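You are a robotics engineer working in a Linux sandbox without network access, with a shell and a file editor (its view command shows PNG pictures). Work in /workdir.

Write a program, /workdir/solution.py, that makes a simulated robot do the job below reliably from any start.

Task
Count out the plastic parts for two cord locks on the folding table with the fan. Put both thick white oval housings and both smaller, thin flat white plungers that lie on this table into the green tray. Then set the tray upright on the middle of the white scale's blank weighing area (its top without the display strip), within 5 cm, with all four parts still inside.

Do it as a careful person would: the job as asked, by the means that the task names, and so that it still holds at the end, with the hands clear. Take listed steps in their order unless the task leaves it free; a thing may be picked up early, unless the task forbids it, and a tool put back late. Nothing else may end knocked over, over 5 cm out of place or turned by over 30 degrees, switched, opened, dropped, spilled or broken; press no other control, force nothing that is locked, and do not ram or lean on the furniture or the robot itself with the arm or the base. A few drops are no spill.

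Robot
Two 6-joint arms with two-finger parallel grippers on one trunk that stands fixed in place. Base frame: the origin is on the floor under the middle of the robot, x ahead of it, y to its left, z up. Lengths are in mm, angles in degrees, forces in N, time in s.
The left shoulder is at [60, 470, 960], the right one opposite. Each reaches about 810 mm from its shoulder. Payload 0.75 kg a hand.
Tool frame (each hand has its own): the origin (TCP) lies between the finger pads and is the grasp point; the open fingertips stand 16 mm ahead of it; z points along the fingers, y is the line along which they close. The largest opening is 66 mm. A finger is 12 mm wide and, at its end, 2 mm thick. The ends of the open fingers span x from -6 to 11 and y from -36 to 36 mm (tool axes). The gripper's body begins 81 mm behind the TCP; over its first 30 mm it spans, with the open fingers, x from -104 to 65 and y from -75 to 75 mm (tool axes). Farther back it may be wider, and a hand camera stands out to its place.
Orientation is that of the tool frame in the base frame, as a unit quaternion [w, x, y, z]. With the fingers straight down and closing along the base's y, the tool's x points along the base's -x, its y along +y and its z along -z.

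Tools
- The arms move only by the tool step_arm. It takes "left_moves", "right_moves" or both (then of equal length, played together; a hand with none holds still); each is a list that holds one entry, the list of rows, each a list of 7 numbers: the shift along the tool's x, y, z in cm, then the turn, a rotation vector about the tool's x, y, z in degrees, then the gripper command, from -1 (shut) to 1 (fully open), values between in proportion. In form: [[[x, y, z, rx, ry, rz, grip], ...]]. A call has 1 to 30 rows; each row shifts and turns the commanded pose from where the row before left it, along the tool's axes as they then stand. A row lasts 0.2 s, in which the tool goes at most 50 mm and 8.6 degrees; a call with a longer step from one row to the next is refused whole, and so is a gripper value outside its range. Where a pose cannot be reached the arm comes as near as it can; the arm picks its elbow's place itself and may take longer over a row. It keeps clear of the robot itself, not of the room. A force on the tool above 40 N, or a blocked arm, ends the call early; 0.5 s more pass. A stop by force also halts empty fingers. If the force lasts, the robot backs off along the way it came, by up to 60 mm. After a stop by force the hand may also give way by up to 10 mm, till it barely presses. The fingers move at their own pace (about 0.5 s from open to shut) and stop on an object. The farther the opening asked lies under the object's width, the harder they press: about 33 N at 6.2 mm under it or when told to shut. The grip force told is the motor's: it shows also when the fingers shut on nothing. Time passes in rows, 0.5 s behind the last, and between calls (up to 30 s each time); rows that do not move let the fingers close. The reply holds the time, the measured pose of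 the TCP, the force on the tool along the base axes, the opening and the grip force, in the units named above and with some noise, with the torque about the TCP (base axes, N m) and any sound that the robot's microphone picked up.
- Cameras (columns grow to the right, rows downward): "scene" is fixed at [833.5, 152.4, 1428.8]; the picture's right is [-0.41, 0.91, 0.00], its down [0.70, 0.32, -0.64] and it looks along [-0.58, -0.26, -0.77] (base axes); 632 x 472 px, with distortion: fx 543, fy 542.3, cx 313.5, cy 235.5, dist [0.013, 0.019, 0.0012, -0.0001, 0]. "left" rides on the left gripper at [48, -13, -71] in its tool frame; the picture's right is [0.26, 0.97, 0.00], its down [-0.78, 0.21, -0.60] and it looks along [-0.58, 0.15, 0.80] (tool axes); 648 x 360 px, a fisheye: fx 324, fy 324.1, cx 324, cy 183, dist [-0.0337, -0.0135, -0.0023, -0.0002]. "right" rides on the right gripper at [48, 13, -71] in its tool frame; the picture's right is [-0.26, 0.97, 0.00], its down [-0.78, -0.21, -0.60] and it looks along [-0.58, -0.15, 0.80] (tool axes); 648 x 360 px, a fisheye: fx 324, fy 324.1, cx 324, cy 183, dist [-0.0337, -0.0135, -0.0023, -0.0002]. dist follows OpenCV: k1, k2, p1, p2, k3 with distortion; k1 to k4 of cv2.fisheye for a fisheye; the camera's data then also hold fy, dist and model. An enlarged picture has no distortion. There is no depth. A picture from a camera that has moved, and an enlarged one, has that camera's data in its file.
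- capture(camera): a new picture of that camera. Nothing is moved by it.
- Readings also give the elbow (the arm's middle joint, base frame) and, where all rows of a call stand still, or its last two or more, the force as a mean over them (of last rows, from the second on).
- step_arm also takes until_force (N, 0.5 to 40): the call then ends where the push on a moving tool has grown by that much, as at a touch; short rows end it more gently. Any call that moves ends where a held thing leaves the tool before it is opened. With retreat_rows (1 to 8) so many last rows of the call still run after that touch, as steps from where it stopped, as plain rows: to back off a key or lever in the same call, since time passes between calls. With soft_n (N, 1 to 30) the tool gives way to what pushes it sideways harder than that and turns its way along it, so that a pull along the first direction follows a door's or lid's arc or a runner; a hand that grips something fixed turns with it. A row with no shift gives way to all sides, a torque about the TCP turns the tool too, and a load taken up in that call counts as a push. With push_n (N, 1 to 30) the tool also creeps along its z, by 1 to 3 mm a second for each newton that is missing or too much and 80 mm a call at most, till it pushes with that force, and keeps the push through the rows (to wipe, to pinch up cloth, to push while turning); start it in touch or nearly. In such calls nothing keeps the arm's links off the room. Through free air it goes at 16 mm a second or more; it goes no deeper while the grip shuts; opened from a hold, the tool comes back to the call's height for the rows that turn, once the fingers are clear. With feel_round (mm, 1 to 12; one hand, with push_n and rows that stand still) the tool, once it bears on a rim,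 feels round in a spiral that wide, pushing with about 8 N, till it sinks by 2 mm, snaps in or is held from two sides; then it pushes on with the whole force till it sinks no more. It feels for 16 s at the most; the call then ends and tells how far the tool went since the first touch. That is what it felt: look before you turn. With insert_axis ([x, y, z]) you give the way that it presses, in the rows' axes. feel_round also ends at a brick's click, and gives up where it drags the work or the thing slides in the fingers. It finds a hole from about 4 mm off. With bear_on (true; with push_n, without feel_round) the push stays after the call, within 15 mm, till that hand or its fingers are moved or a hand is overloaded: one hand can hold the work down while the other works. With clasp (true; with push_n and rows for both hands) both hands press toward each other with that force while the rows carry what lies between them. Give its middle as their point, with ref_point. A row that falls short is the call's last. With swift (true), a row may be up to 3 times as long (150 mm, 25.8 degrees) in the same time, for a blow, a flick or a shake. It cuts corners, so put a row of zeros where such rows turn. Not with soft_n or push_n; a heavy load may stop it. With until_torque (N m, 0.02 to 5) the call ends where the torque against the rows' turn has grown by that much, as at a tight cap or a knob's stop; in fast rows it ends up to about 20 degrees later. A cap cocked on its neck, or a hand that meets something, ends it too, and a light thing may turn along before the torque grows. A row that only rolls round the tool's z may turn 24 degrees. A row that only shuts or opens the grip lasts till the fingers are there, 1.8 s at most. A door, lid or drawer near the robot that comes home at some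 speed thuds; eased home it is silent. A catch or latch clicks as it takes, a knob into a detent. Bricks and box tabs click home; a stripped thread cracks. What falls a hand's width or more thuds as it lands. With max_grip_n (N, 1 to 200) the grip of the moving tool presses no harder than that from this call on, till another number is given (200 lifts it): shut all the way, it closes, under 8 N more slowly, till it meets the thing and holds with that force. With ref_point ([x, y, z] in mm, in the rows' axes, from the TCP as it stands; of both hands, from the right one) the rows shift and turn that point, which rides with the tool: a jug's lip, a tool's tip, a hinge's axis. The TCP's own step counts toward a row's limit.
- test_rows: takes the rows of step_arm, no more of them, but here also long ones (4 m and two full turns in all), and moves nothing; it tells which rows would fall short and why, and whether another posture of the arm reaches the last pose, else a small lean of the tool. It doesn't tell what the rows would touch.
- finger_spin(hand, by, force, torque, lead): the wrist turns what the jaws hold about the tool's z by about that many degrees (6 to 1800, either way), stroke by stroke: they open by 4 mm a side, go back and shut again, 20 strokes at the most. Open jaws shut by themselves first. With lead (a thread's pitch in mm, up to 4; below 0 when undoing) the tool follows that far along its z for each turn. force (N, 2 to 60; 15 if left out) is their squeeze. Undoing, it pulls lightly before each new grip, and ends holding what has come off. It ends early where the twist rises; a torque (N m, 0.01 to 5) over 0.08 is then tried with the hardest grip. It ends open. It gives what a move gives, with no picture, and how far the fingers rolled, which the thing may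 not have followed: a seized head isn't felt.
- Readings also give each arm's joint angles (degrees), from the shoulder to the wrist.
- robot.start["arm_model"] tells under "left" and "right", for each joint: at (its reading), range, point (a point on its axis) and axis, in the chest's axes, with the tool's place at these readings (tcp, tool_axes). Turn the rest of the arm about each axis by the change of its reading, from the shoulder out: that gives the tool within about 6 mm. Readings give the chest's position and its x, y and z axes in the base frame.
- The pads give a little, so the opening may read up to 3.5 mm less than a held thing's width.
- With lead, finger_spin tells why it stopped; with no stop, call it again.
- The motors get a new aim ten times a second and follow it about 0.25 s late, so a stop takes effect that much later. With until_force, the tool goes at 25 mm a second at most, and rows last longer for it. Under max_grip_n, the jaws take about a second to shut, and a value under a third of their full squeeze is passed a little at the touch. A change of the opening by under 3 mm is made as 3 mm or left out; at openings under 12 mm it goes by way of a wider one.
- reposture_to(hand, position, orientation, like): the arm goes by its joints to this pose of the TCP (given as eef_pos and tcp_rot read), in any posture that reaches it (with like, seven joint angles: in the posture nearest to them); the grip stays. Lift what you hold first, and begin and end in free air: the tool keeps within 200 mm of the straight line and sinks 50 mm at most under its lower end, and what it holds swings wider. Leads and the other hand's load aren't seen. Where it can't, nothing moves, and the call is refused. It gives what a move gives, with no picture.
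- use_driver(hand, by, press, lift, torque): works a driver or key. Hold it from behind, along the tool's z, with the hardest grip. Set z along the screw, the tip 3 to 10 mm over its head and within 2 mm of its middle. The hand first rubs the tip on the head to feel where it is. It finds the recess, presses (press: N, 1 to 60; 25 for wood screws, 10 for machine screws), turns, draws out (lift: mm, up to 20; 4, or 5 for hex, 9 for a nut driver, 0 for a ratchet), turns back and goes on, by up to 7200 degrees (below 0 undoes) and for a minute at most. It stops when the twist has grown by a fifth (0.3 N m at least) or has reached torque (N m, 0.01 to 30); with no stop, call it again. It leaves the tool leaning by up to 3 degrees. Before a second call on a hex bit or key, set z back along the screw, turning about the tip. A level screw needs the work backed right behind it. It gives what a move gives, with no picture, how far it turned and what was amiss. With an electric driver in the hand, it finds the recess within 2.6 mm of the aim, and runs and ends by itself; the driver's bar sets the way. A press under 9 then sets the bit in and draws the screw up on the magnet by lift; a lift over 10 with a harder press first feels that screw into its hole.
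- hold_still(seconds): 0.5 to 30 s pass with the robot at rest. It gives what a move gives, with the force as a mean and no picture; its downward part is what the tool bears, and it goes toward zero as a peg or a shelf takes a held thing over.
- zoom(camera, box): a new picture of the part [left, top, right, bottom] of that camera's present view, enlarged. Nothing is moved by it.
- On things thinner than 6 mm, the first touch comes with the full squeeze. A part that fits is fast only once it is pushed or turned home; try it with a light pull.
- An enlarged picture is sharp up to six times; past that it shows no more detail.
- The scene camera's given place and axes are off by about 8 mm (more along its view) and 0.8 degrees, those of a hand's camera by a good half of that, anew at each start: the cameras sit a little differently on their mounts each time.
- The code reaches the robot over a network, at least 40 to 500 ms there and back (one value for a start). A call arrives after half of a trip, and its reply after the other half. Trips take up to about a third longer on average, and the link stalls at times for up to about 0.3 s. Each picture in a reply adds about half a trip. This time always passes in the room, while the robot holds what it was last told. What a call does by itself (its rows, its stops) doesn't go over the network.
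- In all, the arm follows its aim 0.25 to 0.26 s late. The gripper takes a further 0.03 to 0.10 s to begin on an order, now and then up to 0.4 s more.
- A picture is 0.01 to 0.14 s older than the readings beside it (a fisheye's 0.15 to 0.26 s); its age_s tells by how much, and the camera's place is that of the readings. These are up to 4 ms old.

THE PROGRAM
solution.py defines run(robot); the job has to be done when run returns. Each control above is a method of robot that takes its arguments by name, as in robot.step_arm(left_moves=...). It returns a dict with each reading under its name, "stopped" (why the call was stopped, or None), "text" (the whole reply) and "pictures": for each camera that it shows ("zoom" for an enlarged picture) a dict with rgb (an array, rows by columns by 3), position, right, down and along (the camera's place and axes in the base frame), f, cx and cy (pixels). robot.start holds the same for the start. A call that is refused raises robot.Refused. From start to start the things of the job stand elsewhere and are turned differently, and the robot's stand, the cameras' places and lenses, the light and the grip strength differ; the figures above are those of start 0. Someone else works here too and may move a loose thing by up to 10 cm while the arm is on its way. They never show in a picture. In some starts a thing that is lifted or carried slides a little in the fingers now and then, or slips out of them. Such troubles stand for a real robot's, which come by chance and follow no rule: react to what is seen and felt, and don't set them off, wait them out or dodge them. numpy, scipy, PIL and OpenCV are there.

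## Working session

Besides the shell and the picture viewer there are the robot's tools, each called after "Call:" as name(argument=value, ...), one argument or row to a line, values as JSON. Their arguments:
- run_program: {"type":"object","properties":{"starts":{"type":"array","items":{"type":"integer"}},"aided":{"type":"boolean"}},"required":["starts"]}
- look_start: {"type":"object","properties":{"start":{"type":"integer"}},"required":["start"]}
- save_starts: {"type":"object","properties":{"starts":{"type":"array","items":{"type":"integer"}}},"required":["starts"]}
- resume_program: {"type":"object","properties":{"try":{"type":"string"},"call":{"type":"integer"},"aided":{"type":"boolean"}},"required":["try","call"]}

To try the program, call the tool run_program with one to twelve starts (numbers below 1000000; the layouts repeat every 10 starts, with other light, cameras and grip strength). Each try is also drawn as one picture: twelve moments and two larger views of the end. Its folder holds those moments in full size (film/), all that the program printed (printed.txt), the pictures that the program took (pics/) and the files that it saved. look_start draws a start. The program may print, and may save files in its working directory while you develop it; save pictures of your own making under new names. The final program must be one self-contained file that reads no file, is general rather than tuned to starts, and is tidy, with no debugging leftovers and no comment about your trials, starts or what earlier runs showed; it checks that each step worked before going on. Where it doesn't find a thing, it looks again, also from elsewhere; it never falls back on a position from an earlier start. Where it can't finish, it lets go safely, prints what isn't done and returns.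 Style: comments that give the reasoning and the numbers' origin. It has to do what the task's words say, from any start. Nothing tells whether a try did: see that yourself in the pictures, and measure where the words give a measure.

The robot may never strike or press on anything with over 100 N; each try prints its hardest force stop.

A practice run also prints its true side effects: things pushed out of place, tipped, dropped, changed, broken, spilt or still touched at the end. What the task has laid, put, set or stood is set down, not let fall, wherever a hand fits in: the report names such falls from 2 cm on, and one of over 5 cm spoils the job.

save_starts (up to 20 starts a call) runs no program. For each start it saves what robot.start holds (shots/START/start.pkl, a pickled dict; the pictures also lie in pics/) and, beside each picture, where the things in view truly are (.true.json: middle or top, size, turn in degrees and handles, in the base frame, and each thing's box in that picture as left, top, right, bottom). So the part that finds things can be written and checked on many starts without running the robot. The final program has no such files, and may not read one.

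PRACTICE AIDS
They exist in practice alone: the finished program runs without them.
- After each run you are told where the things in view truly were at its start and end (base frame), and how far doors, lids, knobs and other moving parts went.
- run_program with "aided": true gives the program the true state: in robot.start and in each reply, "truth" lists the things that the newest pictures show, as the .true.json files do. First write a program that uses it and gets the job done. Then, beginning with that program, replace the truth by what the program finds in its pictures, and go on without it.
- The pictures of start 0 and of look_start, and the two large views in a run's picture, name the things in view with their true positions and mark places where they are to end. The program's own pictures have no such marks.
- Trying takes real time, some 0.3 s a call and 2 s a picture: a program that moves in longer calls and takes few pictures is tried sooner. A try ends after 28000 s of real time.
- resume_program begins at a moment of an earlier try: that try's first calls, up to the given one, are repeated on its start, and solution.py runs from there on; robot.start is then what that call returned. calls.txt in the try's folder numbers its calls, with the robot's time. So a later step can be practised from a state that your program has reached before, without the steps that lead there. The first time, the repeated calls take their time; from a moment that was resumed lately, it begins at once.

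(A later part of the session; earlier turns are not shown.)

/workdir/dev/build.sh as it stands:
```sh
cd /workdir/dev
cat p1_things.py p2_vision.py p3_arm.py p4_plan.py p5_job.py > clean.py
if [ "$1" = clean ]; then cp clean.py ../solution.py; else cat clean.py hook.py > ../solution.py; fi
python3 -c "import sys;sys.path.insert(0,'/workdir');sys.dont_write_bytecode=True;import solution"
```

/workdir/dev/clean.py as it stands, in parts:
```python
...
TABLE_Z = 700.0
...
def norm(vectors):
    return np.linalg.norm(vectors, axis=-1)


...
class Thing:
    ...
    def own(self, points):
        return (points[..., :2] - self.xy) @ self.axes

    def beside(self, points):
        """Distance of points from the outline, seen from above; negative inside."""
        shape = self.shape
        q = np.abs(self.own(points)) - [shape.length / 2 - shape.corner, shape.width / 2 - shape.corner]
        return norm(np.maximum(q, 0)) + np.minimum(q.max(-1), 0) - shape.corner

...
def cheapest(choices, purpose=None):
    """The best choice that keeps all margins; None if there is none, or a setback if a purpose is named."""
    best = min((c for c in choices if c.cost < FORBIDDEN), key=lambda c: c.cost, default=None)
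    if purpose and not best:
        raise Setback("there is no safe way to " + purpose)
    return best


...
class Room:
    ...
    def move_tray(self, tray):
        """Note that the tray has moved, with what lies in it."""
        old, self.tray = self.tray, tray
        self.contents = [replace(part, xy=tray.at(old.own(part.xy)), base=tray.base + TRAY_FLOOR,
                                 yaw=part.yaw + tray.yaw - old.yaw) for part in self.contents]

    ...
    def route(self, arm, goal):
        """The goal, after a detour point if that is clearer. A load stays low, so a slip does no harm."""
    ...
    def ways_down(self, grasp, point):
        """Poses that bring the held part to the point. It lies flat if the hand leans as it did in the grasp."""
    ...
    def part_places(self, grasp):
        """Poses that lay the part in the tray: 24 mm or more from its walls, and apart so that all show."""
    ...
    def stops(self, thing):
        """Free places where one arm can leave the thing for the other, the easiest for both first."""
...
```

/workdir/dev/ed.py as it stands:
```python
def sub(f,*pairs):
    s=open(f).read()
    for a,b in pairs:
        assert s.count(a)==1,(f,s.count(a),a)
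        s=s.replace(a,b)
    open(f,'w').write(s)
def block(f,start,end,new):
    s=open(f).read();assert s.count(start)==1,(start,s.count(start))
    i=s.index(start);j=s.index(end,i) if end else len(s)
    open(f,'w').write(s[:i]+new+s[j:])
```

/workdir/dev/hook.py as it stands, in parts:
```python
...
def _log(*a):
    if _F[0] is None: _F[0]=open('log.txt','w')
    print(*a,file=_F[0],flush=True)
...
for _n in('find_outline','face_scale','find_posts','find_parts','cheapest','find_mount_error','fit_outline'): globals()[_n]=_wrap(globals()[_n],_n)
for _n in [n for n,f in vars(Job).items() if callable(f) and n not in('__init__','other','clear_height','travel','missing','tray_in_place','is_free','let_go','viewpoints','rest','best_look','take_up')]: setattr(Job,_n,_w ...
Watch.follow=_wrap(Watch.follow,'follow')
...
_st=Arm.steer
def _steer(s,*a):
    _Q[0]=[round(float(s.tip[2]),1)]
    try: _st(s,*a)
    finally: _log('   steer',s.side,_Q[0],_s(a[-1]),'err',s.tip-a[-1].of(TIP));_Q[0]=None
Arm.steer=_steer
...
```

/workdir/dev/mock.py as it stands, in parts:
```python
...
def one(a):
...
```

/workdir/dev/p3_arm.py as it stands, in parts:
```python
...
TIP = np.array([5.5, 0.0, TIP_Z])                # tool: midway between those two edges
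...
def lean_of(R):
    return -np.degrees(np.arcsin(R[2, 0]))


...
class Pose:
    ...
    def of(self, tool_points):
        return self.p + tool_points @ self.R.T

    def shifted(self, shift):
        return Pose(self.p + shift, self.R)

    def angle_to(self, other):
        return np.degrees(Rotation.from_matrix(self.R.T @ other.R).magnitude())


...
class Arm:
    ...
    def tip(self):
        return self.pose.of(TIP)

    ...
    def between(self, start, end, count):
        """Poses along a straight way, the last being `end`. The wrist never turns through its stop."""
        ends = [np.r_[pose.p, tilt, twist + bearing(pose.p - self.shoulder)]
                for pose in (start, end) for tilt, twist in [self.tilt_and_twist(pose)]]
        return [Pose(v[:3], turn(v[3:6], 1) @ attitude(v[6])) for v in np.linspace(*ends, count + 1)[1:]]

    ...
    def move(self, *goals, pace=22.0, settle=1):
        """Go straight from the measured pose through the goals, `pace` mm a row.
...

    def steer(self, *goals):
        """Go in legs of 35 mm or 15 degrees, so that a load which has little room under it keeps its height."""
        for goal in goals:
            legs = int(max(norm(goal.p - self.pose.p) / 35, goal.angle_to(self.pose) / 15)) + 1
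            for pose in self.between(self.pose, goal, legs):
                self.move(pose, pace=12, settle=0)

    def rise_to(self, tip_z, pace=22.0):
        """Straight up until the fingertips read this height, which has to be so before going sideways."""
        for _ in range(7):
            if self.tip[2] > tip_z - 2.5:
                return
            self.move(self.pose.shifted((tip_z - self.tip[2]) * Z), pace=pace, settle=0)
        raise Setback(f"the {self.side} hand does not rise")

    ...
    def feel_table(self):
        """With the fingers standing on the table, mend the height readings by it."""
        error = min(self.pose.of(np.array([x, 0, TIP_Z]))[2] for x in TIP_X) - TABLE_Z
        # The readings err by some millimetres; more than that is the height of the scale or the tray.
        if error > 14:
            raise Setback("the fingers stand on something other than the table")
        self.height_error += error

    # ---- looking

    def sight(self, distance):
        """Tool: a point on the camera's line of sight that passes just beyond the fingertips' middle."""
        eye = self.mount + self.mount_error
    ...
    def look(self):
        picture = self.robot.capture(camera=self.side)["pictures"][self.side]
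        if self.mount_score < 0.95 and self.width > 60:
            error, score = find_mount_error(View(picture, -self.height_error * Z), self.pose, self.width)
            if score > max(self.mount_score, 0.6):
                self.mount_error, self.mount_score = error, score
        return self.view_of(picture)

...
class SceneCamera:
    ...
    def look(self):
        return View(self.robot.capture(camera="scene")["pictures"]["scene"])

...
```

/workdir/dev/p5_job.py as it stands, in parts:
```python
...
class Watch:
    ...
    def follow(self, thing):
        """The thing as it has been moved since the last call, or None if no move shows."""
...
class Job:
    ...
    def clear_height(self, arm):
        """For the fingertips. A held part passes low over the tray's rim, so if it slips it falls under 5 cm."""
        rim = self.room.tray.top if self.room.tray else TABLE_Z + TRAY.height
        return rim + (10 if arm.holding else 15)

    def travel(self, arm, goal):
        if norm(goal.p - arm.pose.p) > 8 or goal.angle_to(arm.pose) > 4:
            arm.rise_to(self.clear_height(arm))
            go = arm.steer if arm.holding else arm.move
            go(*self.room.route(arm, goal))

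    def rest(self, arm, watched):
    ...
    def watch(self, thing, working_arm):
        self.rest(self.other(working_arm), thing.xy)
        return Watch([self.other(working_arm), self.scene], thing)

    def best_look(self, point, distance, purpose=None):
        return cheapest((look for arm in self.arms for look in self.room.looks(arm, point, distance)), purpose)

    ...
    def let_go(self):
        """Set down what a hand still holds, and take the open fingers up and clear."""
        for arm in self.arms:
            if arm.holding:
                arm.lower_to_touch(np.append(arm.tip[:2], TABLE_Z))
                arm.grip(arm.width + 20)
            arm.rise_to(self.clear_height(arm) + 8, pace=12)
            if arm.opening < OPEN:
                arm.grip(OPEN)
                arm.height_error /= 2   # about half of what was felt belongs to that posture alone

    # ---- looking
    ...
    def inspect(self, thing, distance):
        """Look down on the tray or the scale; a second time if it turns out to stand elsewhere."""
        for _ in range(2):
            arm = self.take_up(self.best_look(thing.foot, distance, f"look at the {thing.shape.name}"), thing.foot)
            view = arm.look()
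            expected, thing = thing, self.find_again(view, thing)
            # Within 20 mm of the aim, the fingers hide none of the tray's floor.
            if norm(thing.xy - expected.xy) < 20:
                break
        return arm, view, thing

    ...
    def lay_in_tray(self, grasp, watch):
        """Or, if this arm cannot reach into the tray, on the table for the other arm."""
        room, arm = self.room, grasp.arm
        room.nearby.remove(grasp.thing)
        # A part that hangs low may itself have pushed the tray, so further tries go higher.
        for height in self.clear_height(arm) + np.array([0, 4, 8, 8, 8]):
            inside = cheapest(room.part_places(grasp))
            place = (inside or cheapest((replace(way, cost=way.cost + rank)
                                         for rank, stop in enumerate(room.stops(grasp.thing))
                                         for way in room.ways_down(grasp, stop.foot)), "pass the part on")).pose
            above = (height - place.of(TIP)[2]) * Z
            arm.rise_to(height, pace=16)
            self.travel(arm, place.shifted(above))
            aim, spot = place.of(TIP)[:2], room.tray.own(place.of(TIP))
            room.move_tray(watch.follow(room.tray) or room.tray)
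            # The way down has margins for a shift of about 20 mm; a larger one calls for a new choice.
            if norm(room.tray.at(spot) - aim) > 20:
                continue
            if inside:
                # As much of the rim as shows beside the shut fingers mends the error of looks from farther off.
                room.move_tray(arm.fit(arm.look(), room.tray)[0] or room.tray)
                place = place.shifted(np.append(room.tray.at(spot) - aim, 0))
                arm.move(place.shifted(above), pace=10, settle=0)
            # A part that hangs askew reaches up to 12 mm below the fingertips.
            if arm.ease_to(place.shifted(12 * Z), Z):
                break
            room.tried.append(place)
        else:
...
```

```bash
cd /workdir/dev; python3 - <<'EOF'
from ed import *
block('p3_arm.py','    def steer(self, *goals):','    def rise_to(','''    def steer(self, *goals, alarm=lambda: False):
        """Go in legs of 30 mm or 15 degrees, so that a load which has little room under it keeps its height.

        A leg after which the alarm is raised is taken back, and False is returned.
        """
        for goal in goals:
            legs = int(max(norm(goal.p - self.pose.p) / 30, goal.angle_to(self.pose) / 15)) + 1
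            for pose in self.between(self.pose, goal, legs):
                before = self.pose
                self.move(pose, pace=12, settle=0)
                if alarm():
                    self.move(before, pace=12, settle=0)
                    return False
        return True

''')
sub('p3_arm.py',('''        self.height_error += error
''','''        self.height_error += error

    def forget_table(self):
        """The error that was felt belongs to that posture; in another it may as well have the opposite sign."""
        self.height_error = 0.0
'''))
sub('p5_job.py',('''                arm.height_error /= 2   # about half of what was felt belongs to that posture alone
''','''            arm.forget_table()
'''),
('''        """For the fingertips. A held part passes low over the tray's rim, so if it slips it falls under 5 cm."""''',
 '''        """Over the tray's rim. A held part passes low, so that it falls under 5 cm if it slips."""'''),
('''    def best_look(self, point''','''    def follow_tray(self, watch):
        """Note a move of the tray, and tell whether there was one."""
        moved = watch.follow(self.room.tray)
        if moved:
            self.room.move_tray(moved)
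        return bool(moved)

    def best_look(self, point'''),
('''        view = arm.look()
        room.move_tray(watch.follow(room.tray) or room.tray)
''','''        view = arm.look()
        self.follow_tray(watch)
'''),
('''            go = arm.steer if arm.holding else arm.move
            go(*self.room.route(arm, goal))
''','''            arm.move(*self.room.route(arm, goal))
'''))
block('p5_job.py','''        # A part that hangs low may itself have pushed''','''            if inside:
''','''        hang = arm.tip[2] - TABLE_Z   # from the fingertips to the part's underside, which is still on the table
        arm.forget_table()

        def tray_gives_way():
            """Looked for from 30 mm off: half a part's length and the error of the tray's place."""
            return room.tray.beside(arm.tip) < 30 and self.follow_tray(watch)

        # A part that has slid down in the fingers may itself push the tray, so further tries go higher.
        for height in self.clear_height(arm) + hang + np.array([0, 5, 8, 11, 14]):
            arm.rise_to(height, pace=16)
            self.follow_tray(watch)
            inside = cheapest(room.part_places(grasp))
            place = (inside or cheapest((replace(way, cost=way.cost + rank)
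                                         for rank, stop in enumerate(room.stops(grasp.thing))
                                         for way in room.ways_down(grasp, stop.foot)), "pass the part on")).pose
            # Where the hand leans otherwise than in the grasp, one end of the part dips.
            dip = grasp.thing.shape.length / 2 * abs(np.sin(np.radians(lean_of(place.R) - lean_of(grasp.pose.R))))
            above = (height + dip - place.of(TIP)[2]) * Z
            aim, spot = place.of(TIP)[:2], room.tray.own(place.of(TIP))
            if not arm.steer(*room.route(arm, place.shifted(above)), alarm=tray_gives_way):
                continue
''')
sub('hook.py',('''def _steer(s,*a):
    _Q[0]=[round(float(s.tip[2]),1)]
    try: _st(s,*a)
    finally: _log('   steer',''','''def _steer(s,*a,**k):
    _Q[0]=[round(float(s.tip[2]),1)];r=None
    try: r=_st(s,*a,**k);return r
    finally: _log('   steer' if r is not False else '!! steer ALARM','''),("'best_look','take_up')","'best_look','take_up','follow_tray')"))
EOF
grep -n "travel(\|\.rest(" p5_job.py; sed -n '/def lay_in_tray/,/# ---- the tray/p' p5_job.py; sed -n '/def let_go/,/# ---- looking/p' p5_job.py; awk 'length>120' p*.py; sh build.sh; time python3 mock.py 0 10 0 hook 2>&1 | tail -30; cat stress.py
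```

```text
70:    def travel(self, arm, goal):
76:        self.travel(arm, rest_pose(arm, watched))
79:        self.rest(self.other(working_arm), thing.xy)
94:        self.rest(self.other(look.arm), point[:2])
95:        self.travel(look.arm, look.pose)
116:            self.rest(arm, [480, np.copysign(y, arm.shoulder[1])])
223:        self.travel(arm, cheapest(room.looks(arm, part.foot, 210), "look at the part").pose)
257:        self.travel(arm, grasp.pose.shifted(-60 * R[:, 2]))
349:            self.travel(arm, pose)
379:                self.travel(arm, look)
435:                self.rest(arm, self.room.tray.xy)
    def lay_in_tray(self, grasp, watch):
        """Or, if this arm cannot reach into the tray, on the table for the other arm."""
        room, arm = self.room, grasp.arm
        room.nearby.remove(grasp.thing)
        hang = arm.tip[2] - TABLE_Z   # from the fingertips to the part's underside, which is still on the table
        arm.forget_table()

        def tray_gives_way():
            """Looked for from 30 mm off: half a part's length and the error of the tray's place."""
            return room.tray.beside(arm.tip) < 30 and self.follow_tray(watch)

        # A part that has slid down in the fingers may itself push the tray, so further tries go higher.
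        for height in self.clear_height(arm) + hang + np.array([0, 5, 8, 11, 14]):
            arm.rise_to(height, pace=16)
            self.follow_tray(watch)
            inside = cheapest(room.part_places(grasp))
            place = (inside or cheapest((replace(way, cost=way.cost + rank)
                                         for rank, stop in enumerate(room.stops(grasp.thing))
                                         for way in room.ways_down(grasp, stop.foot)), "pass the part on")).pose
            # Where the hand leans otherwise than in the grasp, one end of the part dips.
            dip = grasp.thing.shape.length / 2 * abs(np.sin(np.radians(lean_of(place.R) - lean_of(grasp.pose.R))))
            above = (height + dip - place.of(TIP)[2]) * Z
            aim, spot = place.of(TIP)[:2], room.tray.own(place.of(TIP))
            if not arm.steer(*room.route(arm, place.shifted(above)), alarm=tray_gives_way):
                continue
            if inside:
                # As much of the rim as shows beside the shut fingers mends the error of looks from farther off.
                room.move_tray(arm.fit(arm.look(), room.tray)[0] or room.tray)
                place = place.shifted(np.append(room.tray.at(spot) - aim, 0))
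                arm.move(place.shifted(above), pace=10, settle=0)
            # A part that hangs askew reaches up to 12 mm below the fingertips.
            if arm.ease_to(place.shifted(12 * Z), Z):
                break
            room.tried.append(place)
        else:
            raise Setback("the way down into the tray is not clear")
        self.delivered += bool(inside)
        arm.lower_to_touch(place.of(TIP))
        arm.grip(arm.width + 10)

    # ---- the tray
    def let_go(self):
        """Set down what a hand still holds, and take the open fingers up and clear."""
        for arm in self.arms:
            if arm.holding:
                arm.lower_to_touch(np.append(arm.tip[:2], TABLE_Z))
                arm.grip(arm.width + 20)
            arm.rise_to(self.clear_height(arm) + 8, pace=12)
            if arm.opening < OPEN:
                arm.grip(OPEN)
            arm.forget_table()

    # ---- looking
10 of 10 {'fan': 33, 'beaker': 37, 'bottle': 99, 'bench': 19, 'hand': 80}

# ======== dev stress prelude
_run2=_run
def _tight(job,robot):
    """slide the tray up against the nearest part"""
    room=job.room;job.survey();job.look_into_tray()
    robot.capture(camera='scene')
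    T=_TR['green parts tray'][0];tt=Thing(TRAY,np.array(T['centre'][:2]),T['yaw'])
    P=[np.array(t['centre'][:2]) for t in _ALL]
    P=[p for p in P if room.scale.beside(p)>50]
    p=min(P,key=tt.beside);d=tt.beside(p)
    n=np.array([tt.beside(p+e)-d for e in np.eye(2)*.01])/.01
    want=(2,6,10)[int(abs(p).sum())%3];shift=n*(d-want);_log('STRESS part',p,'beside',d,'want',want)
    goal=replace(room.tray,xy=room.tray.xy+shift)
    c=cheapest((c for arm in job.arms for c in room.tray_grasps(arm,goal) if toward(room.tray.yaw+c.hold[0])@n<0.4),'x')
    job.rest(job.other(c.arm),room.tray.xy);job.grasp_tray(c.arm,c.hold)
    c.arm.steer(c.arm.pose.shifted(np.append(shift,0)))
    for o in(14,28): c.arm.grip(o)
    c.arm.move(c.arm.pose.shifted(-48*c.arm.pose.R[:,2]),pace=10,settle=0);room.move_tray(goal)
def _late(job,robot):
    """three parts in, then the tray on the scale"""
    for i in range(8):
        if job.delivered>=3: break
        try: job.next_step()
        except Setback: pass
    for i in range(4):
        job.let_go();job.room.nearby=[];job.look_into_tray()
        if job.tray_in_place(): break
        job.room.nearby=[Thing(HOUSING,np.array(t['centre'][:2])) for t in _ALL if all(norm(xy-t['centre'][:2])>35 for _,xy in job.visits)]
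        job.carry_tray()
_ALL=[]
def _run(robot):
    global Job
    _ALL.extend(t for n,ts in _TR.items() if 'cord' in n for t in ts)
    job=Job(robot);late=round(_TR['kitchen scale'][0]['centre'][0]) in (420,)
    try: (_late if late else _tight)(job,robot)
    except Setback as e: print('prelude',e)
    _log('STRESS prelude done',late);print('prelude done; late' if late else 'prelude done; tight')
    J=Job
    class Job(J):
        def __new__(c,r): return job
    _s.__globals__['_JJ']=J
    _run2(robot)
real	0m43.143s
user	1m23.391s
sys	0m0.131s
```

```bash
cd /workdir/dev; python3 - <<'EOF'
from ed import *
sub('p5_job.py',('''which is still on the table
        arm.forget_table()
''','''which is still on the table
'''),('''            arm.rise_to(height, pace=16)
            self.follow_tray(watch)
''','''            arm.rise_to(height, pace=16)
            arm.forget_table()
            self.follow_tray(watch)
'''))
EOF
cat > stress2.py <<'EOF'

# ======== dev stress: the second part is carried 13 mm too low
_ch=Job.clear_height
Job.clear_height=lambda s,arm:_ch(s,arm)-13*(arm.holding and s.delivered==1)
EOF
sh build.sh; cat stress2.py >> ../solution.py; python3 -c "import sys;sys.path.insert(0,'/workdir');sys.dont_write_bytecode=True;import solution"
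```

```text
(no output)
```

Call:
run_program(
  starts=[300,301,302,303,304,305,306,307,308,309,201],
  aided=true,
)

```text
start 300: the program ran to its end; ended at 533 s after 359 calls; force stops 0; side effects: none; picture: runs/023_start300/film.png
truly, at the start (base frame, mm): cord lock housing middle [292.0, 39.0, 704.0], turned 64.0 degrees; pass tray top [441.0, -23.0, 704.0], turned -3.0 degrees; cord lock plunger middle [380.0, -124.0, 702.0], turned 107.0 degrees; cord lock housing middle [434.0, -146.0, 704.0], turned -153.0 degrees; cord lock plunger middle [336.0, 1.0, 702.0], turned -138.0 degrees; green parts tray middle [441.0, -23.0, 717.0], turned -3.0 degrees; kitchen scale pan top [488.0, 190.0, 718.0], turned -90.0 degrees; kitchen scale tare button middle [384.0, 135.0, 719.0], slid to -0.0 (shut 0.0, open 2.0); kitchen scale middle [470.0, 190.0, 709.0], turned -90.0 degrees; desk fan vanes middle [696.0, -206.0, 965.0], turned to -0.0 degrees (shut 0.0, open 180.0); beaker of tea middle [400.0, -450.0, 753.0], turned -90.0 degrees; spray bottle trigger middle [406.0, -564.0, 925.0], turned to -0.0 degrees (shut 0.0, open 20.0); desk fan middle [689.0, -165.0, 899.0], turned 10.0 degrees; desk fan speed dial middle [701.0, -234.0, 747.0], turned to 0.0 degrees (shut 0.0, open 120.0); folding table middle [549.0, -201.0, 350.0], turned -84.0 degrees
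truly, at the end (base frame, mm): cord lock housing middle [465.0, 178.0, 726.0], turned 77.0 degrees; pass tray top [495.0, 188.0, 722.0], turned -10.0 degrees; cord lock plunger middle [516.0, 167.0, 724.0], turned 164.0 degrees; cord lock housing middle [490.0, 203.0, 726.0], turned -116.0 degrees; cord lock plunger middle [523.0, 198.0, 724.0], turned 136.0 degrees; green parts tray middle [495.0, 188.0, 735.0], turned -10.0 degrees; kitchen scale pan top [488.0, 190.0, 718.0], turned -90.0 degrees; beaker of tea middle [400.0, -450.0, 753.0], turned -90.0 degrees; kitchen scale tare button middle [384.0, 135.0, 719.0], slid to -0.0 (shut 0.0, open 2.0); kitchen scale middle [470.0, 190.0, 709.0], turned -90.0 degrees; spray bottle middle [410.0, -600.0, 835.0], turned -84.0 degrees; desk fan vanes middle [696.0, -206.0, 965.0], turned to 0.0 degrees (shut 0.0, open 180.0); folding table middle [549.0, -201.0, 350.0], turned -84.0 degrees
truly, parts that move: kitchen scale tare button slides from 0 (shut) to 2 (open) mm: -0 at the start, -0 to -0 on the way, -0 at the end; desk fan vanes turns from 0 (shut) to 180 (open) degrees: -0 at the start, -0 to -0 on the way, 0 at the end; spray bottle trigger turns from 0 (shut) to 20 (open) degrees: -0 at the start, -0 to -0 on the way, -0 at the end; desk fan speed dial turns from 0 (shut) to 120 (open) degrees: 0 at the start, 0 to 0 on the way, 0 at the end
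Done: the tray stands on the scale with the four parts in it.
calls 359 pics 132 sim 533 real 751 cpu 62

start 301: the program ran to its end; ended at 734 s after 661 calls; force stops 0; side effects: none; picture: runs/023_start301/film.png
truly, at the start (base frame, mm): cord lock housing middle [269.0, 103.0, 704.0], turned -44.0 degrees; pass tray top [401.0, -37.0, 704.0], turned -2.0 degrees; cord lock plunger middle [354.0, -261.0, 702.0], turned 69.0 degrees; cord lock housing middle [366.0, -358.0, 704.0], turned 97.0 degrees; cord lock plunger middle [329.0, -210.0, 702.0], turned 76.0 degrees; green parts tray middle [401.0, -37.0, 717.0], turned -2.0 degrees; kitchen scale pan top [488.0, 140.0, 718.0], turned -90.0 degrees; beaker of tea middle [400.0, -500.0, 753.0], turned -90.0 degrees; kitchen scale tare button middle [384.0, 85.0, 719.0], slid to -0.0 (shut 0.0, open 2.0); desk fan vanes middle [696.0, -256.0, 965.0], turned to -0.0 degrees (shut 0.0, open 180.0); kitchen scale middle [470.0, 140.0, 709.0], turned -90.0 degrees; spray bottle trigger middle [406.0, -614.0, 925.0], turned to -0.0 degrees (shut 0.0, open 20.0); desk fan middle [689.0, -215.0, 899.0], turned 10.0 degrees; folding table middle [550.0, -251.0, 350.0], turned -84.0 degrees; desk fan speed dial middle [701.0, -284.0, 747.0], turned to 0.0 degrees (shut 0.0, open 120.0); spray bottle middle [410.0, -650.0, 835.0], turned -84.0 degrees
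truly, at the end (base frame, mm): cord lock housing middle [502.0, 119.0, 726.0], turned -42.0 degrees; pass tray top [497.0, 125.0, 722.0], turned -7.0 degrees; cord lock plunger middle [550.0, 139.0, 724.0], turned -34.0 degrees; cord lock housing middle [471.0, 129.0, 726.0], turned 176.0 degrees; cord lock plunger middle [546.0, 112.0, 724.0], turned -5.0 degrees; green parts tray middle [497.0, 125.0, 735.0], turned -7.0 degrees; kitchen scale pan top [488.0, 140.0, 718.0], turned -90.0 degrees; beaker of tea middle [400.0, -500.0, 753.0], turned -90.0 degrees; kitchen scale tare button middle [384.0, 85.0, 719.0], slid to -0.0 (shut 0.0, open 2.0); spray bottle trigger middle [406.0, -614.0, 925.0], turned to -0.0 degrees (shut 0.0, open 20.0); kitchen scale middle [470.0, 140.0, 709.0], turned -90.0 degrees; spray bottle middle [410.0, -650.0, 835.0], turned -84.0 degrees; folding table middle [550.0, -251.0, 350.0], turned -84.0 degrees; desk fan vanes middle [696.0, -256.0, 965.0], turned to 0.0 degrees (shut 0.0, open 180.0); desk fan middle [689.0, -215.0, 899.0], turned 10.0 degrees
truly, parts that move: kitchen scale tare button slides from 0 (shut) to 2 (open) mm: -0 at the start, -0 to -0 on the way, -0 at the end; desk fan vanes turns from 0 (shut) to 180 (open) degrees: -0 at the start, -0 to -0 on the way, 0 at the end; spray bottle trigger turns from 0 (shut) to 20 (open) degrees: -0 at the start, -0 to -0 on the way, -0 at the end; desk fan speed dial turns from 0 (shut) to 120 (open) degrees: 0 at the start, 0 to 0 on the way, 0 at the end
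Setback: the part no longer lies as it did
Done: the tray stands on the scale with the four parts in it.
calls 661 pics 251 sim 734 real 1067 cpu 134

start 302: the program ran to its end; ended at 503 s after 498 calls; force stops 0; side effects: none; picture: runs/023_start302/film.png
truly, at the start (base frame, mm): cord lock housing middle [276.0, -88.0, 704.0], turned -84.0 degrees; pass tray top [463.0, -114.0, 704.0], turned -85.0 degrees; cord lock plunger middle [378.0, -62.0, 702.0], turned 173.0 degrees; cord lock housing middle [344.0, -206.0, 704.0], turned -66.0 degrees; cord lock plunger middle [357.0, -161.0, 702.0], turned 165.0 degrees; green parts tray middle [463.0, -114.0, 717.0], turned -85.0 degrees; kitchen scale pan top [488.0, 140.0, 718.0], turned -90.0 degrees; desk fan vanes middle [696.0, -256.0, 965.0], turned to -0.0 degrees (shut 0.0, open 180.0); kitchen scale tare button middle [384.0, 85.0, 719.0], slid to -0.0 (shut 0.0, open 2.0); desk fan middle [689.0, -215.0, 899.0], turned 10.0 degrees; beaker of tea middle [400.0, -500.0, 753.0], turned -90.0 degrees; spray bottle trigger middle [406.0, -614.0, 925.0], turned to -0.0 degrees (shut 0.0, open 20.0); kitchen scale middle [470.0, 140.0, 709.0], turned -90.0 degrees; desk fan speed dial middle [701.0, -284.0, 747.0], turned to 0.0 degrees (shut 0.0, open 120.0); folding table middle [549.0, -251.0, 350.0], turned -84.0 degrees; spray bottle middle [410.0, -650.0, 835.0], turned -84.0 degrees
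truly, at the end (base frame, mm): cord lock housing middle [504.0, 144.0, 726.0], turned -79.0 degrees; pass tray top [492.0, 143.0, 722.0], turned -83.0 degrees; cord lock plunger middle [496.0, 114.0, 724.0], turned -110.0 degrees; cord lock housing middle [498.0, 168.0, 726.0], turned 164.0 degrees; cord lock plunger middle [521.0, 147.0, 724.0], turned 138.0 degrees; green parts tray middle [492.0, 143.0, 735.0], turned -83.0 degrees; kitchen scale pan top [488.0, 140.0, 718.0], turned -90.0 degrees; beaker of tea middle [400.0, -500.0, 753.0], turned -90.0 degrees; kitchen scale tare button middle [384.0, 85.0, 719.0], slid to -0.0 (shut 0.0, open 2.0); kitchen scale middle [470.0, 140.0, 709.0], turned -90.0 degrees; spray bottle trigger middle [406.0, -614.0, 925.0], turned to -0.0 degrees (shut 0.0, open 20.0); spray bottle middle [410.0, -650.0, 835.0], turned -84.0 degrees; folding table middle [549.0, -251.0, 350.0], turned -84.0 degrees; desk fan vanes middle [696.0, -256.0, 965.0], turned to 0.0 degrees (shut 0.0, open 180.0)
truly, parts that move: desk fan vanes turns from 0 (shut) to 180 (open) degrees: -0 at the start, -0 to -0 on the way, 0 at the end; kitchen scale tare button slides from 0 (shut) to 2 (open) mm: -0 at the start, -0 to -0 on the way, -0 at the end; spray bottle trigger turns from 0 (shut) to 20 (open) degrees: -0 at the start, -0 to -0 on the way, -0 at the end; desk fan speed dial turns from 0 (shut) to 120 (open) degrees: 0 at the start, 0 to 0 on the way, 0 at the end
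Done: the tray stands on the scale with the four parts in it.
calls 498 pics 163 sim 503 real 786 cpu 88

start 303: the program ran to its end; ended at 430 s after 341 calls; force stops 0; side effects: none; picture: runs/023_start303/film.png
truly, at the start (base frame, mm): cord lock housing middle [325.0, 29.0, 704.0], turned -1.0 degrees; pass tray top [442.0, 2.0, 704.0], turned 179.0 degrees; cord lock plunger middle [387.0, -212.0, 702.0], turned 133.0 degrees; cord lock housing middle [383.0, -131.0, 704.0], turned 106.0 degrees; cord lock plunger middle [325.0, 12.0, 702.0], turned -179.0 degrees; green parts tray middle [442.0, 2.0, 717.0], turned 179.0 degrees; kitchen scale pan top [488.0, 190.0, 718.0], turned -90.0 degrees; kitchen scale tare button middle [384.0, 135.0, 719.0], slid to -0.0 (shut 0.0, open 2.0); kitchen scale middle [470.0, 190.0, 709.0], turned -90.0 degrees; desk fan vanes middle [696.0, -206.0, 965.0], turned to -0.0 degrees (shut 0.0, open 180.0); beaker of tea middle [400.0, -450.0, 753.0], turned -90.0 degrees; desk fan middle [689.0, -165.0, 899.0], turned 10.0 degrees; spray bottle trigger middle [406.0, -564.0, 925.0], turned to -0.0 degrees (shut 0.0, open 20.0); desk fan speed dial middle [701.0, -234.0, 747.0], turned to 0.0 degrees (shut 0.0, open 120.0); folding table middle [549.0, -201.0, 350.0], turned -84.0 degrees
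truly, at the end (base frame, mm): cord lock housing middle [518.0, 192.0, 726.0], turned 54.0 degrees; pass tray top [491.0, 178.0, 722.0], turned -178.0 degrees; cord lock plunger middle [474.0, 155.0, 724.0], turned -131.0 degrees; cord lock housing middle [490.0, 189.0, 726.0], turned 54.0 degrees; cord lock plunger middle [520.0, 165.0, 724.0], turned -137.0 degrees; green parts tray middle [491.0, 178.0, 735.0], turned -178.0 degrees; kitchen scale pan top [488.0, 190.0, 718.0], turned -90.0 degrees; beaker of tea middle [400.0, -450.0, 753.0], turned -90.0 degrees; kitchen scale tare button middle [384.0, 135.0, 719.0], slid to -0.0 (shut 0.0, open 2.0); kitchen scale middle [470.0, 190.0, 709.0], turned -90.0 degrees; desk fan vanes middle [696.0, -206.0, 965.0], turned to 0.0 degrees (shut 0.0, open 180.0); folding table middle [549.0, -201.0, 350.0], turned -84.0 degrees
truly, parts that move: kitchen scale tare button slides from 0 (shut) to 2 (open) mm: -0 at the start, -0 to -0 on the way, -0 at the end; desk fan vanes turns from 0 (shut) to 180 (open) degrees: -0 at the start, -0 to -0 on the way, 0 at the end; spray bottle trigger turns from 0 (shut) to 20 (open) degrees: -0 at the start, -0 to -0 on the way, -0 at the end; desk fan speed dial turns from 0 (shut) to 120 (open) degrees: 0 at the start, 0 to 0 on the way, 0 at the end
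Done: the tray stands on the scale with the four parts in it.
calls 341 pics 109 sim 430 real 659 cpu 61

start 304: the program ran to its end; ended at 441 s after 373 calls; force stops 0; side effects: none; picture: runs/023_start304/film.png
truly, at the start (base frame, mm): cord lock housing middle [266.0, 125.0, 704.0], turned 155.0 degrees; pass tray top [407.0, -51.0, 704.0], turned 84.0 degrees; cord lock plunger middle [383.0, -186.0, 702.0], turned 166.0 degrees; cord lock housing middle [312.0, -162.0, 704.0], turned -1.0 degrees; cord lock plunger middle [308.0, -49.0, 702.0], turned -58.0 degrees; green parts tray middle [407.0, -51.0, 717.0], turned 84.0 degrees; kitchen scale pan top [438.0, 140.0, 718.0], turned -90.0 degrees; kitchen scale tare button middle [334.0, 85.0, 719.0], slid to -0.0 (shut 0.0, open 2.0); kitchen scale middle [420.0, 140.0, 709.0], turned -90.0 degrees; desk fan vanes middle [646.0, -256.0, 965.0], turned to -0.0 degrees (shut 0.0, open 180.0); desk fan middle [639.0, -215.0, 899.0], turned 10.0 degrees; folding table middle [499.0, -251.0, 350.0], turned -84.0 degrees; beaker of tea middle [350.0, -500.0, 753.0], turned -90.0 degrees; desk fan speed dial middle [651.0, -284.0, 747.0], turned to 0.0 degrees (shut 0.0, open 120.0); spray bottle trigger middle [356.0, -614.0, 925.0], turned to -0.0 degrees (shut 0.0, open 20.0)
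truly, at the end (base frame, mm): cord lock housing middle [461.0, 136.0, 726.0], turned 125.0 degrees; pass tray top [446.0, 139.0, 722.0], turned 81.0 degrees; cord lock plunger middle [450.0, 167.0, 724.0], turned 171.0 degrees; cord lock housing middle [443.0, 109.0, 726.0], turned 79.0 degrees; cord lock plunger middle [430.0, 141.0, 724.0], turned -67.0 degrees; green parts tray middle [446.0, 139.0, 735.0], turned 81.0 degrees; kitchen scale pan top [438.0, 140.0, 718.0], turned -90.0 degrees; beaker of tea middle [350.0, -500.0, 753.0], turned -90.0 degrees; kitchen scale tare button middle [334.0, 85.0, 719.0], slid to -0.0 (shut 0.0, open 2.0); kitchen scale middle [420.0, 140.0, 709.0], turned -90.0 degrees; desk fan vanes middle [646.0, -256.0, 965.0], turned to 0.0 degrees (shut 0.0, open 180.0); desk fan middle [639.0, -215.0, 899.0], turned 10.0 degrees; folding table middle [499.0, -251.0, 350.0], turned -84.0 degrees; desk fan speed dial middle [651.0, -284.0, 747.0], turned to 0.0 degrees (shut 0.0, open 120.0)
truly, parts that move: kitchen scale tare button slides from 0 (shut) to 2 (open) mm: -0 at the start, -0 to -0 on the way, -0 at the end; desk fan vanes turns from 0 (shut) to 180 (open) degrees: -0 at the start, -0 to -0 on the way, 0 at the end; desk fan speed dial turns from 0 (shut) to 120 (open) degrees: 0 at the start, 0 to 0 on the way, 0 at the end; spray bottle trigger turns from 0 (shut) to 20 (open) degrees: -0 at the start, -0 to -0 on the way, -0 at the end
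Done: the tray stands on the scale with the four parts in it.
calls 373 pics 121 sim 441 real 688 cpu 68

start 305: the program ran to its end; ended at 445 s after 358 calls; force stops 0; side effects: none; picture: runs/023_start305/film.png
truly, at the start (base frame, mm): cord lock housing middle [301.0, 93.0, 704.0], turned 81.0 degrees; pass tray top [464.0, -31.0, 704.0], turned 86.0 degrees; cord lock plunger middle [358.0, -184.0, 702.0], turned -86.0 degrees; cord lock housing middle [453.0, -153.0, 704.0], turned -128.0 degrees; cord lock plunger middle [387.0, -53.0, 702.0], turned 59.0 degrees; green parts tray middle [464.0, -31.0, 717.0], turned 86.0 degrees; kitchen scale pan top [488.0, 190.0, 718.0], turned -90.0 degrees; kitchen scale tare button middle [384.0, 135.0, 719.0], slid to -0.0 (shut 0.0, open 2.0); kitchen scale middle [470.0, 190.0, 709.0], turned -90.0 degrees; desk fan vanes middle [696.0, -206.0, 965.0], turned to -0.0 degrees (shut 0.0, open 180.0); beaker of tea middle [400.0, -450.0, 753.0], turned -90.0 degrees; spray bottle trigger middle [406.0, -564.0, 925.0], turned to -0.0 degrees (shut 0.0, open 20.0); desk fan middle [689.0, -165.0, 899.0], turned 10.0 degrees; desk fan speed dial middle [701.0, -234.0, 747.0], turned to 0.0 degrees (shut 0.0, open 120.0); folding table middle [549.0, -201.0, 350.0], turned -84.0 degrees
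truly, at the end (base frame, mm): cord lock housing middle [516.0, 219.0, 726.0], turned 75.0 degrees; pass tray top [501.0, 187.0, 722.0], turned 70.0 degrees; cord lock plunger middle [489.0, 159.0, 724.0], turned -20.0 degrees; cord lock housing middle [511.0, 142.0, 726.0], turned -153.0 degrees; cord lock plunger middle [519.0, 179.0, 724.0], turned 103.0 degrees; green parts tray middle [501.0, 187.0, 735.0], turned 70.0 degrees; kitchen scale pan top [488.0, 190.0, 718.0], turned -90.0 degrees; beaker of tea middle [400.0, -450.0, 753.0], turned -90.0 degrees; kitchen scale tare button middle [384.0, 135.0, 719.0], slid to -0.0 (shut 0.0, open 2.0); kitchen scale middle [470.0, 190.0, 709.0], turned -90.0 degrees; desk fan vanes middle [696.0, -206.0, 965.0], turned to 0.0 degrees (shut 0.0, open 180.0)
truly, parts that move: kitchen scale tare button slides from 0 (shut) to 2 (open) mm: -0 at the start, -0 to -0 on the way, -0 at the end; desk fan vanes turns from 0 (shut) to 180 (open) degrees: -0 at the start, -0 to -0 on the way, 0 at the end; spray bottle trigger turns from 0 (shut) to 20 (open) degrees: -0 at the start, -0 to -0 on the way, -0 at the end; desk fan speed dial turns from 0 (shut) to 120 (open) degrees: 0 at the start, 0 to 0 on the way, 0 at the end
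Done: the tray stands on the scale with the four parts in it.
calls 358 pics 128 sim 445 real 675 cpu 58

start 306: the program ran to its end; ended at 501 s after 403 calls; force stops 0; side effects: none; picture: runs/023_start306/film.png
truly, at the start (base frame, mm): cord lock housing middle [391.0, 27.0, 704.0], turned 169.0 degrees; pass tray top [500.0, -29.0, 704.0], turned -105.0 degrees; cord lock plunger middle [434.0, -169.0, 702.0], turned -17.0 degrees; cord lock housing middle [392.0, -279.0, 704.0], turned 36.0 degrees; cord lock plunger middle [383.0, -59.0, 702.0], turned 16.0 degrees; green parts tray middle [500.0, -29.0, 717.0], turned -105.0 degrees; kitchen scale pan top [538.0, 190.0, 718.0], turned -90.0 degrees; kitchen scale tare button middle [434.0, 135.0, 719.0], slid to -0.0 (shut 0.0, open 2.0); beaker of tea middle [450.0, -450.0, 753.0], turned -90.0 degrees; kitchen scale middle [520.0, 190.0, 709.0], turned -90.0 degrees; spray bottle trigger middle [456.0, -564.0, 925.0], turned to -0.0 degrees (shut 0.0, open 20.0); desk fan vanes middle [746.0, -206.0, 965.0], turned to -0.0 degrees (shut 0.0, open 180.0); spray bottle middle [460.0, -600.0, 835.0], turned -84.0 degrees; folding table middle [599.0, -201.0, 350.0], turned -84.0 degrees; desk fan middle [739.0, -165.0, 899.0], turned 10.0 degrees; desk fan speed dial middle [751.0, -234.0, 747.0], turned to 0.0 degrees (shut 0.0, open 120.0)
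truly, at the end (base frame, mm): cord lock housing middle [535.0, 223.0, 726.0], turned -105.0 degrees; pass tray top [539.0, 192.0, 722.0], turned -114.0 degrees; cord lock plunger middle [521.0, 176.0, 724.0], turned -21.0 degrees; cord lock housing middle [555.0, 186.0, 726.0], turned 35.0 degrees; cord lock plunger middle [535.0, 204.0, 724.0], turned -13.0 degrees; green parts tray middle [539.0, 192.0, 735.0], turned -114.0 degrees; kitchen scale pan top [538.0, 190.0, 718.0], turned -90.0 degrees; beaker of tea middle [450.0, -450.0, 753.0], turned -90.0 degrees; kitchen scale tare button middle [434.0, 135.0, 719.0], slid to -0.0 (shut 0.0, open 2.0); kitchen scale middle [520.0, 190.0, 709.0], turned -90.0 degrees
truly, parts that move: kitchen scale tare button slides from 0 (shut) to 2 (open) mm: -0 at the start, -0 to -0 on the way, -0 at the end; spray bottle trigger turns from 0 (shut) to 20 (open) degrees: -0 at the start, -0 to -0 on the way, -0 at the end; desk fan vanes turns from 0 (shut) to 180 (open) degrees: -0 at the start, -0 to -0 on the way, 0 at the end; desk fan speed dial turns from 0 (shut) to 120 (open) degrees: 0 at the start, 0 to 0 on the way, 0 at the end
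Done: the tray stands on the scale with the four parts in it.
calls 403 pics 142 sim 501 real 726 cpu 67

start 307: the program ran to its end; ended at 445 s after 416 calls; force stops 0; side effects: none; picture: runs/023_start307/film.png
truly, at the start (base frame, mm): cord lock housing middle [279.0, -48.0, 704.0], turned 19.0 degrees; pass tray top [376.0, -74.0, 704.0], turned 95.0 degrees; cord lock plunger middle [326.0, -209.0, 702.0], turned 127.0 degrees; cord lock housing middle [432.0, -238.0, 704.0], turned -79.0 degrees; cord lock plunger middle [329.0, 30.0, 702.0], turned -83.0 degrees; green parts tray middle [376.0, -74.0, 717.0], turned 95.0 degrees; kitchen scale pan top [438.0, 190.0, 718.0], turned -90.0 degrees; kitchen scale tare button middle [334.0, 135.0, 719.0], slid to -0.0 (shut 0.0, open 2.0); kitchen scale middle [420.0, 190.0, 709.0], turned -90.0 degrees; desk fan vanes middle [646.0, -206.0, 965.0], turned to -0.0 degrees (shut 0.0, open 180.0); desk fan middle [639.0, -165.0, 899.0], turned 10.0 degrees; beaker of tea middle [350.0, -450.0, 753.0], turned -90.0 degrees; folding table middle [499.0, -201.0, 350.0], turned -84.0 degrees; desk fan speed dial middle [651.0, -234.0, 747.0], turned to 0.0 degrees (shut 0.0, open 120.0); spray bottle middle [360.0, -600.0, 835.0], turned -84.0 degrees; dish cloth middle [621.0, -491.0, 701.0], its own corners [[455.0, -344.0, 701.0], [474.0, -646.0, 702.0], [777.0, -633.0, 701.0], [759.0, -331.0, 703.0]], 100% lying open
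truly, at the end (base frame, mm): cord lock housing middle [460.0, 195.0, 726.0], turned 25.0 degrees; pass tray top [441.0, 193.0, 722.0], turned 88.0 degrees; cord lock plunger middle [442.0, 170.0, 724.0], turned 174.0 degrees; cord lock housing middle [428.0, 195.0, 726.0], turned 23.0 degrees; cord lock plunger middle [443.0, 219.0, 724.0], turned -100.0 degrees; green parts tray middle [441.0, 193.0, 735.0], turned 88.0 degrees; kitchen scale pan top [438.0, 190.0, 718.0], turned -90.0 degrees; beaker of tea middle [350.0, -450.0, 753.0], turned -90.0 degrees; kitchen scale tare button middle [334.0, 135.0, 719.0], slid to -0.0 (shut 0.0, open 2.0); kitchen scale middle [420.0, 190.0, 709.0], turned -90.0 degrees; desk fan vanes middle [646.0, -206.0, 965.0], turned to 0.0 degrees (shut 0.0, open 180.0); desk fan middle [639.0, -165.0, 899.0], turned 10.0 degrees; folding table middle [499.0, -201.0, 350.0], turned -84.0 degrees; desk fan speed dial middle [651.0, -234.0, 747.0], turned to 0.0 degrees (shut 0.0, open 120.0)
truly, parts that move: kitchen scale tare button slides from 0 (shut) to 2 (open) mm: -0 at the start, -0 to -0 on the way, -0 at the end; desk fan vanes turns from 0 (shut) to 180 (open) degrees: -0 at the start, -0 to -0 on the way, 0 at the end; desk fan speed dial turns from 0 (shut) to 120 (open) degrees: 0 at the start, 0 to 0 on the way, 0 at the end; spray bottle trigger turns from 0 (shut) to 20 (open) degrees: -0 at the start, -0 to -0 on the way, -0 at the end
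Done: the tray stands on the scale with the four parts in it.
calls 416 pics 138 sim 445 real 683 cpu 71

start 308: the program ran to its end; ended at 418 s after 383 calls; force stops 0; side effects: none; picture: runs/023_start308/film.png
truly, at the start (base frame, mm): cord lock housing middle [437.0, 114.0, 704.0], turned -158.0 degrees; pass tray top [478.0, -2.0, 704.0], turned -90.0 degrees; cord lock plunger middle [404.0, -185.0, 702.0], turned 65.0 degrees; cord lock housing middle [476.0, -195.0, 704.0], turned 137.0 degrees; cord lock plunger middle [368.0, -30.0, 702.0], turned -102.0 degrees; green parts tray middle [478.0, -2.0, 717.0], turned -90.0 degrees; kitchen scale pan top [538.0, 240.0, 718.0], turned -90.0 degrees; kitchen scale tare button middle [434.0, 185.0, 719.0], slid to -0.0 (shut 0.0, open 2.0); kitchen scale middle [520.0, 240.0, 709.0], turned -90.0 degrees; beaker of tea middle [450.0, -400.0, 753.0], turned -90.0 degrees; desk fan vanes middle [746.0, -156.0, 965.0], turned to -0.0 degrees (shut 0.0, open 180.0); spray bottle trigger middle [456.0, -514.0, 925.0], turned to -0.0 degrees (shut 0.0, open 20.0); desk fan middle [739.0, -115.0, 899.0], turned 10.0 degrees; folding table middle [600.0, -151.0, 350.0], turned -84.0 degrees; desk fan speed dial middle [751.0, -184.0, 747.0], turned to 0.0 degrees (shut 0.0, open 120.0); spray bottle middle [460.0, -550.0, 835.0], turned -84.0 degrees
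truly, at the end (base frame, mm): cord lock housing middle [533.0, 260.0, 726.0], turned 167.0 degrees; pass tray top [540.0, 232.0, 722.0], turned -102.0 degrees; cord lock plunger middle [555.0, 229.0, 724.0], turned 128.0 degrees; cord lock housing middle [534.0, 207.0, 726.0], turned 80.0 degrees; cord lock plunger middle [568.0, 250.0, 724.0], turned -16.0 degrees; green parts tray middle [540.0, 232.0, 735.0], turned -102.0 degrees; kitchen scale pan top [538.0, 240.0, 718.0], turned -90.0 degrees; beaker of tea middle [450.0, -400.0, 753.0], turned -90.0 degrees; kitchen scale tare button middle [434.0, 185.0, 719.0], slid to -0.0 (shut 0.0, open 2.0); kitchen scale middle [520.0, 240.0, 709.0], turned -90.0 degrees; spray bottle middle [460.0, -550.0, 835.0], turned -84.0 degrees
truly, parts that move: kitchen scale tare button slides from 0 (shut) to 2 (open) mm: -0 at the start, -0 to -0 on the way, -0 at the end; desk fan vanes turns from 0 (shut) to 180 (open) degrees: -0 at the start, -0 to -0 on the way, 0 at the end; spray bottle trigger turns from 0 (shut) to 20 (open) degrees: -0 at the start, -0 to -0 on the way, -0 at the end; desk fan speed dial turns from 0 (shut) to 120 (open) degrees: 0 at the start, 0 to 0 on the way, 0 at the end
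Done: the tray stands on the scale with the four parts in it.
calls 383 pics 130 sim 418 real 645 cpu 66

start 309: the program ran to its end; ended at 647 s after 495 calls; force stops 0; side effects: none; picture: runs/023_start309/film.png
truly, at the start (base frame, mm): cord lock housing middle [292.0, 128.0, 704.0], turned 44.0 degrees; pass tray top [432.0, 34.0, 704.0], turned 69.0 degrees; cord lock plunger middle [387.0, -109.0, 702.0], turned 104.0 degrees; cord lock housing middle [509.0, -177.0, 704.0], turned -32.0 degrees; cord lock plunger middle [393.0, 161.0, 702.0], turned -42.0 degrees; green parts tray middle [432.0, 34.0, 717.0], turned 69.0 degrees; kitchen scale pan top [488.0, 290.0, 718.0], turned -90.0 degrees; kitchen scale tare button middle [384.0, 235.0, 719.0], slid to -0.0 (shut 0.0, open 2.0); kitchen scale middle [470.0, 290.0, 709.0], turned -90.0 degrees; beaker of tea middle [400.0, -350.0, 753.0], turned -90.0 degrees; desk fan vanes middle [696.0, -106.0, 965.0], turned to -0.0 degrees (shut 0.0, open 180.0); spray bottle trigger middle [406.0, -464.0, 925.0], turned to -0.0 degrees (shut 0.0, open 20.0); desk fan middle [689.0, -65.0, 899.0], turned 10.0 degrees; folding table middle [550.0, -101.0, 350.0], turned -84.0 degrees; desk fan speed dial middle [701.0, -134.0, 747.0], turned to 0.0 degrees (shut 0.0, open 120.0); spray bottle middle [410.0, -500.0, 835.0], turned -84.0 degrees
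truly, at the end (base frame, mm): cord lock housing middle [514.0, 310.0, 726.0], turned -12.0 degrees; pass tray top [492.0, 290.0, 722.0], turned 72.0 degrees; cord lock plunger middle [479.0, 295.0, 724.0], turned -180.0 degrees; cord lock housing middle [502.0, 260.0, 726.0], turned -122.0 degrees; cord lock plunger middle [486.0, 320.0, 724.0], turned -104.0 degrees; green parts tray middle [492.0, 290.0, 735.0], turned 72.0 degrees; kitchen scale pan top [488.0, 290.0, 718.0], turned -90.0 degrees; beaker of tea middle [400.0, -350.0, 753.0], turned -90.0 degrees; kitchen scale tare button middle [384.0, 235.0, 719.0], slid to -0.0 (shut 0.0, open 2.0); spray bottle middle [410.0, -500.0, 835.0], turned -84.0 degrees; kitchen scale middle [470.0, 290.0, 709.0], turned -90.0 degrees
truly, parts that move: kitchen scale tare button slides from 0 (shut) to 2 (open) mm: -0 at the start, -0 to -0 on the way, -0 at the end; desk fan vanes turns from 0 (shut) to 180 (open) degrees: -0 at the start, -0 to -0 on the way, 0 at the end; spray bottle trigger turns from 0 (shut) to 20 (open) degrees: -0 at the start, -0 to -0 on the way, -0 at the end; desk fan speed dial turns from 0 (shut) to 120 (open) degrees: 0 at the start, 0 to 0 on the way, 0 at the end
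Setback: stopped in row 3 (right hand): the held thing left the tool; the commanded pose is now the measured one
Setback: stopped in row 3 (right hand): the held thing left the tool; the commanded pose is now the measured one
Setback: stopped in row 3 (left hand): the held thing left the tool; the commanded pose is now the measured one
Done: the tray stands on the scale with the four parts in it.
calls 495 pics 193 sim 647 real 945 cpu 113

start 201: the program ran to its end; ended at 550 s after 365 calls; force stops 0; side effects: none; picture: runs/023_start201/film.png
truly, at the start (base frame, mm): cord lock housing middle [269.0, 103.0, 704.0], turned -44.0 degrees; pass tray top [401.0, -37.0, 704.0], turned -2.0 degrees; cord lock plunger middle [354.0, -262.0, 702.0], turned 69.0 degrees; cord lock housing middle [366.0, -358.0, 704.0], turned 97.0 degrees; cord lock plunger middle [329.0, -210.0, 702.0], turned 76.0 degrees; green parts tray middle [401.0, -37.0, 717.0], turned -2.0 degrees; kitchen scale pan top [488.0, 140.0, 718.0], turned -90.0 degrees; spray bottle trigger middle [406.0, -614.0, 925.0], turned to -0.0 degrees (shut 0.0, open 20.0); beaker of tea middle [400.0, -500.0, 753.0], turned -90.0 degrees; kitchen scale tare button middle [384.0, 85.0, 719.0], slid to -0.0 (shut 0.0, open 2.0); desk fan vanes middle [696.0, -256.0, 965.0], turned to -0.0 degrees (shut 0.0, open 180.0); kitchen scale middle [470.0, 140.0, 709.0], turned -90.0 degrees; desk fan middle [689.0, -215.0, 899.0], turned 10.0 degrees; spray bottle middle [410.0, -650.0, 835.0], turned -84.0 degrees; desk fan speed dial middle [701.0, -284.0, 747.0], turned to 0.0 degrees (shut 0.0, open 120.0); folding table middle [549.0, -251.0, 350.0], turned -84.0 degrees
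truly, at the end (base frame, mm): cord lock housing middle [472.0, 146.0, 726.0], turned -25.0 degrees; pass tray top [494.0, 144.0, 722.0], turned -5.0 degrees; cord lock plunger middle [498.0, 156.0, 724.0], turned 172.0 degrees; cord lock housing middle [462.0, 125.0, 726.0], turned 89.0 degrees; cord lock plunger middle [495.0, 129.0, 724.0], turned 175.0 degrees; green parts tray middle [494.0, 144.0, 735.0], turned -5.0 degrees; kitchen scale pan top [488.0, 140.0, 718.0], turned -90.0 degrees; beaker of tea middle [400.0, -500.0, 753.0], turned -90.0 degrees; kitchen scale tare button middle [384.0, 85.0, 719.0], slid to -0.0 (shut 0.0, open 2.0); spray bottle trigger middle [406.0, -614.0, 925.0], turned to -0.0 degrees (shut 0.0, open 20.0); kitchen scale middle [470.0, 140.0, 709.0], turned -90.0 degrees; spray bottle middle [410.0, -650.0, 835.0], turned -84.0 degrees; desk fan vanes middle [696.0, -256.0, 965.0], turned to 0.0 degrees (shut 0.0, open 180.0); folding table middle [549.0, -251.0, 350.0], turned -84.0 degrees
truly, parts that move: spray bottle trigger turns from 0 (shut) to 20 (open) degrees: -0 at the start, -0 to -0 on the way, -0 at the end; kitchen scale tare button slides from 0 (shut) to 2 (open) mm: -0 at the start, -0 to -0 on the way, -0 at the end; desk fan vanes turns from 0 (shut) to 180 (open) degrees: -0 at the start, -0 to -0 on the way, 0 at the end; desk fan speed dial turns from 0 (shut) to 120 (open) degrees: 0 at the start, 0 to 0 on the way, 0 at the end
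Done: the tray stands on the scale with the four parts in it.
calls 365 pics 122 sim 549 real 780 cpu 82
```

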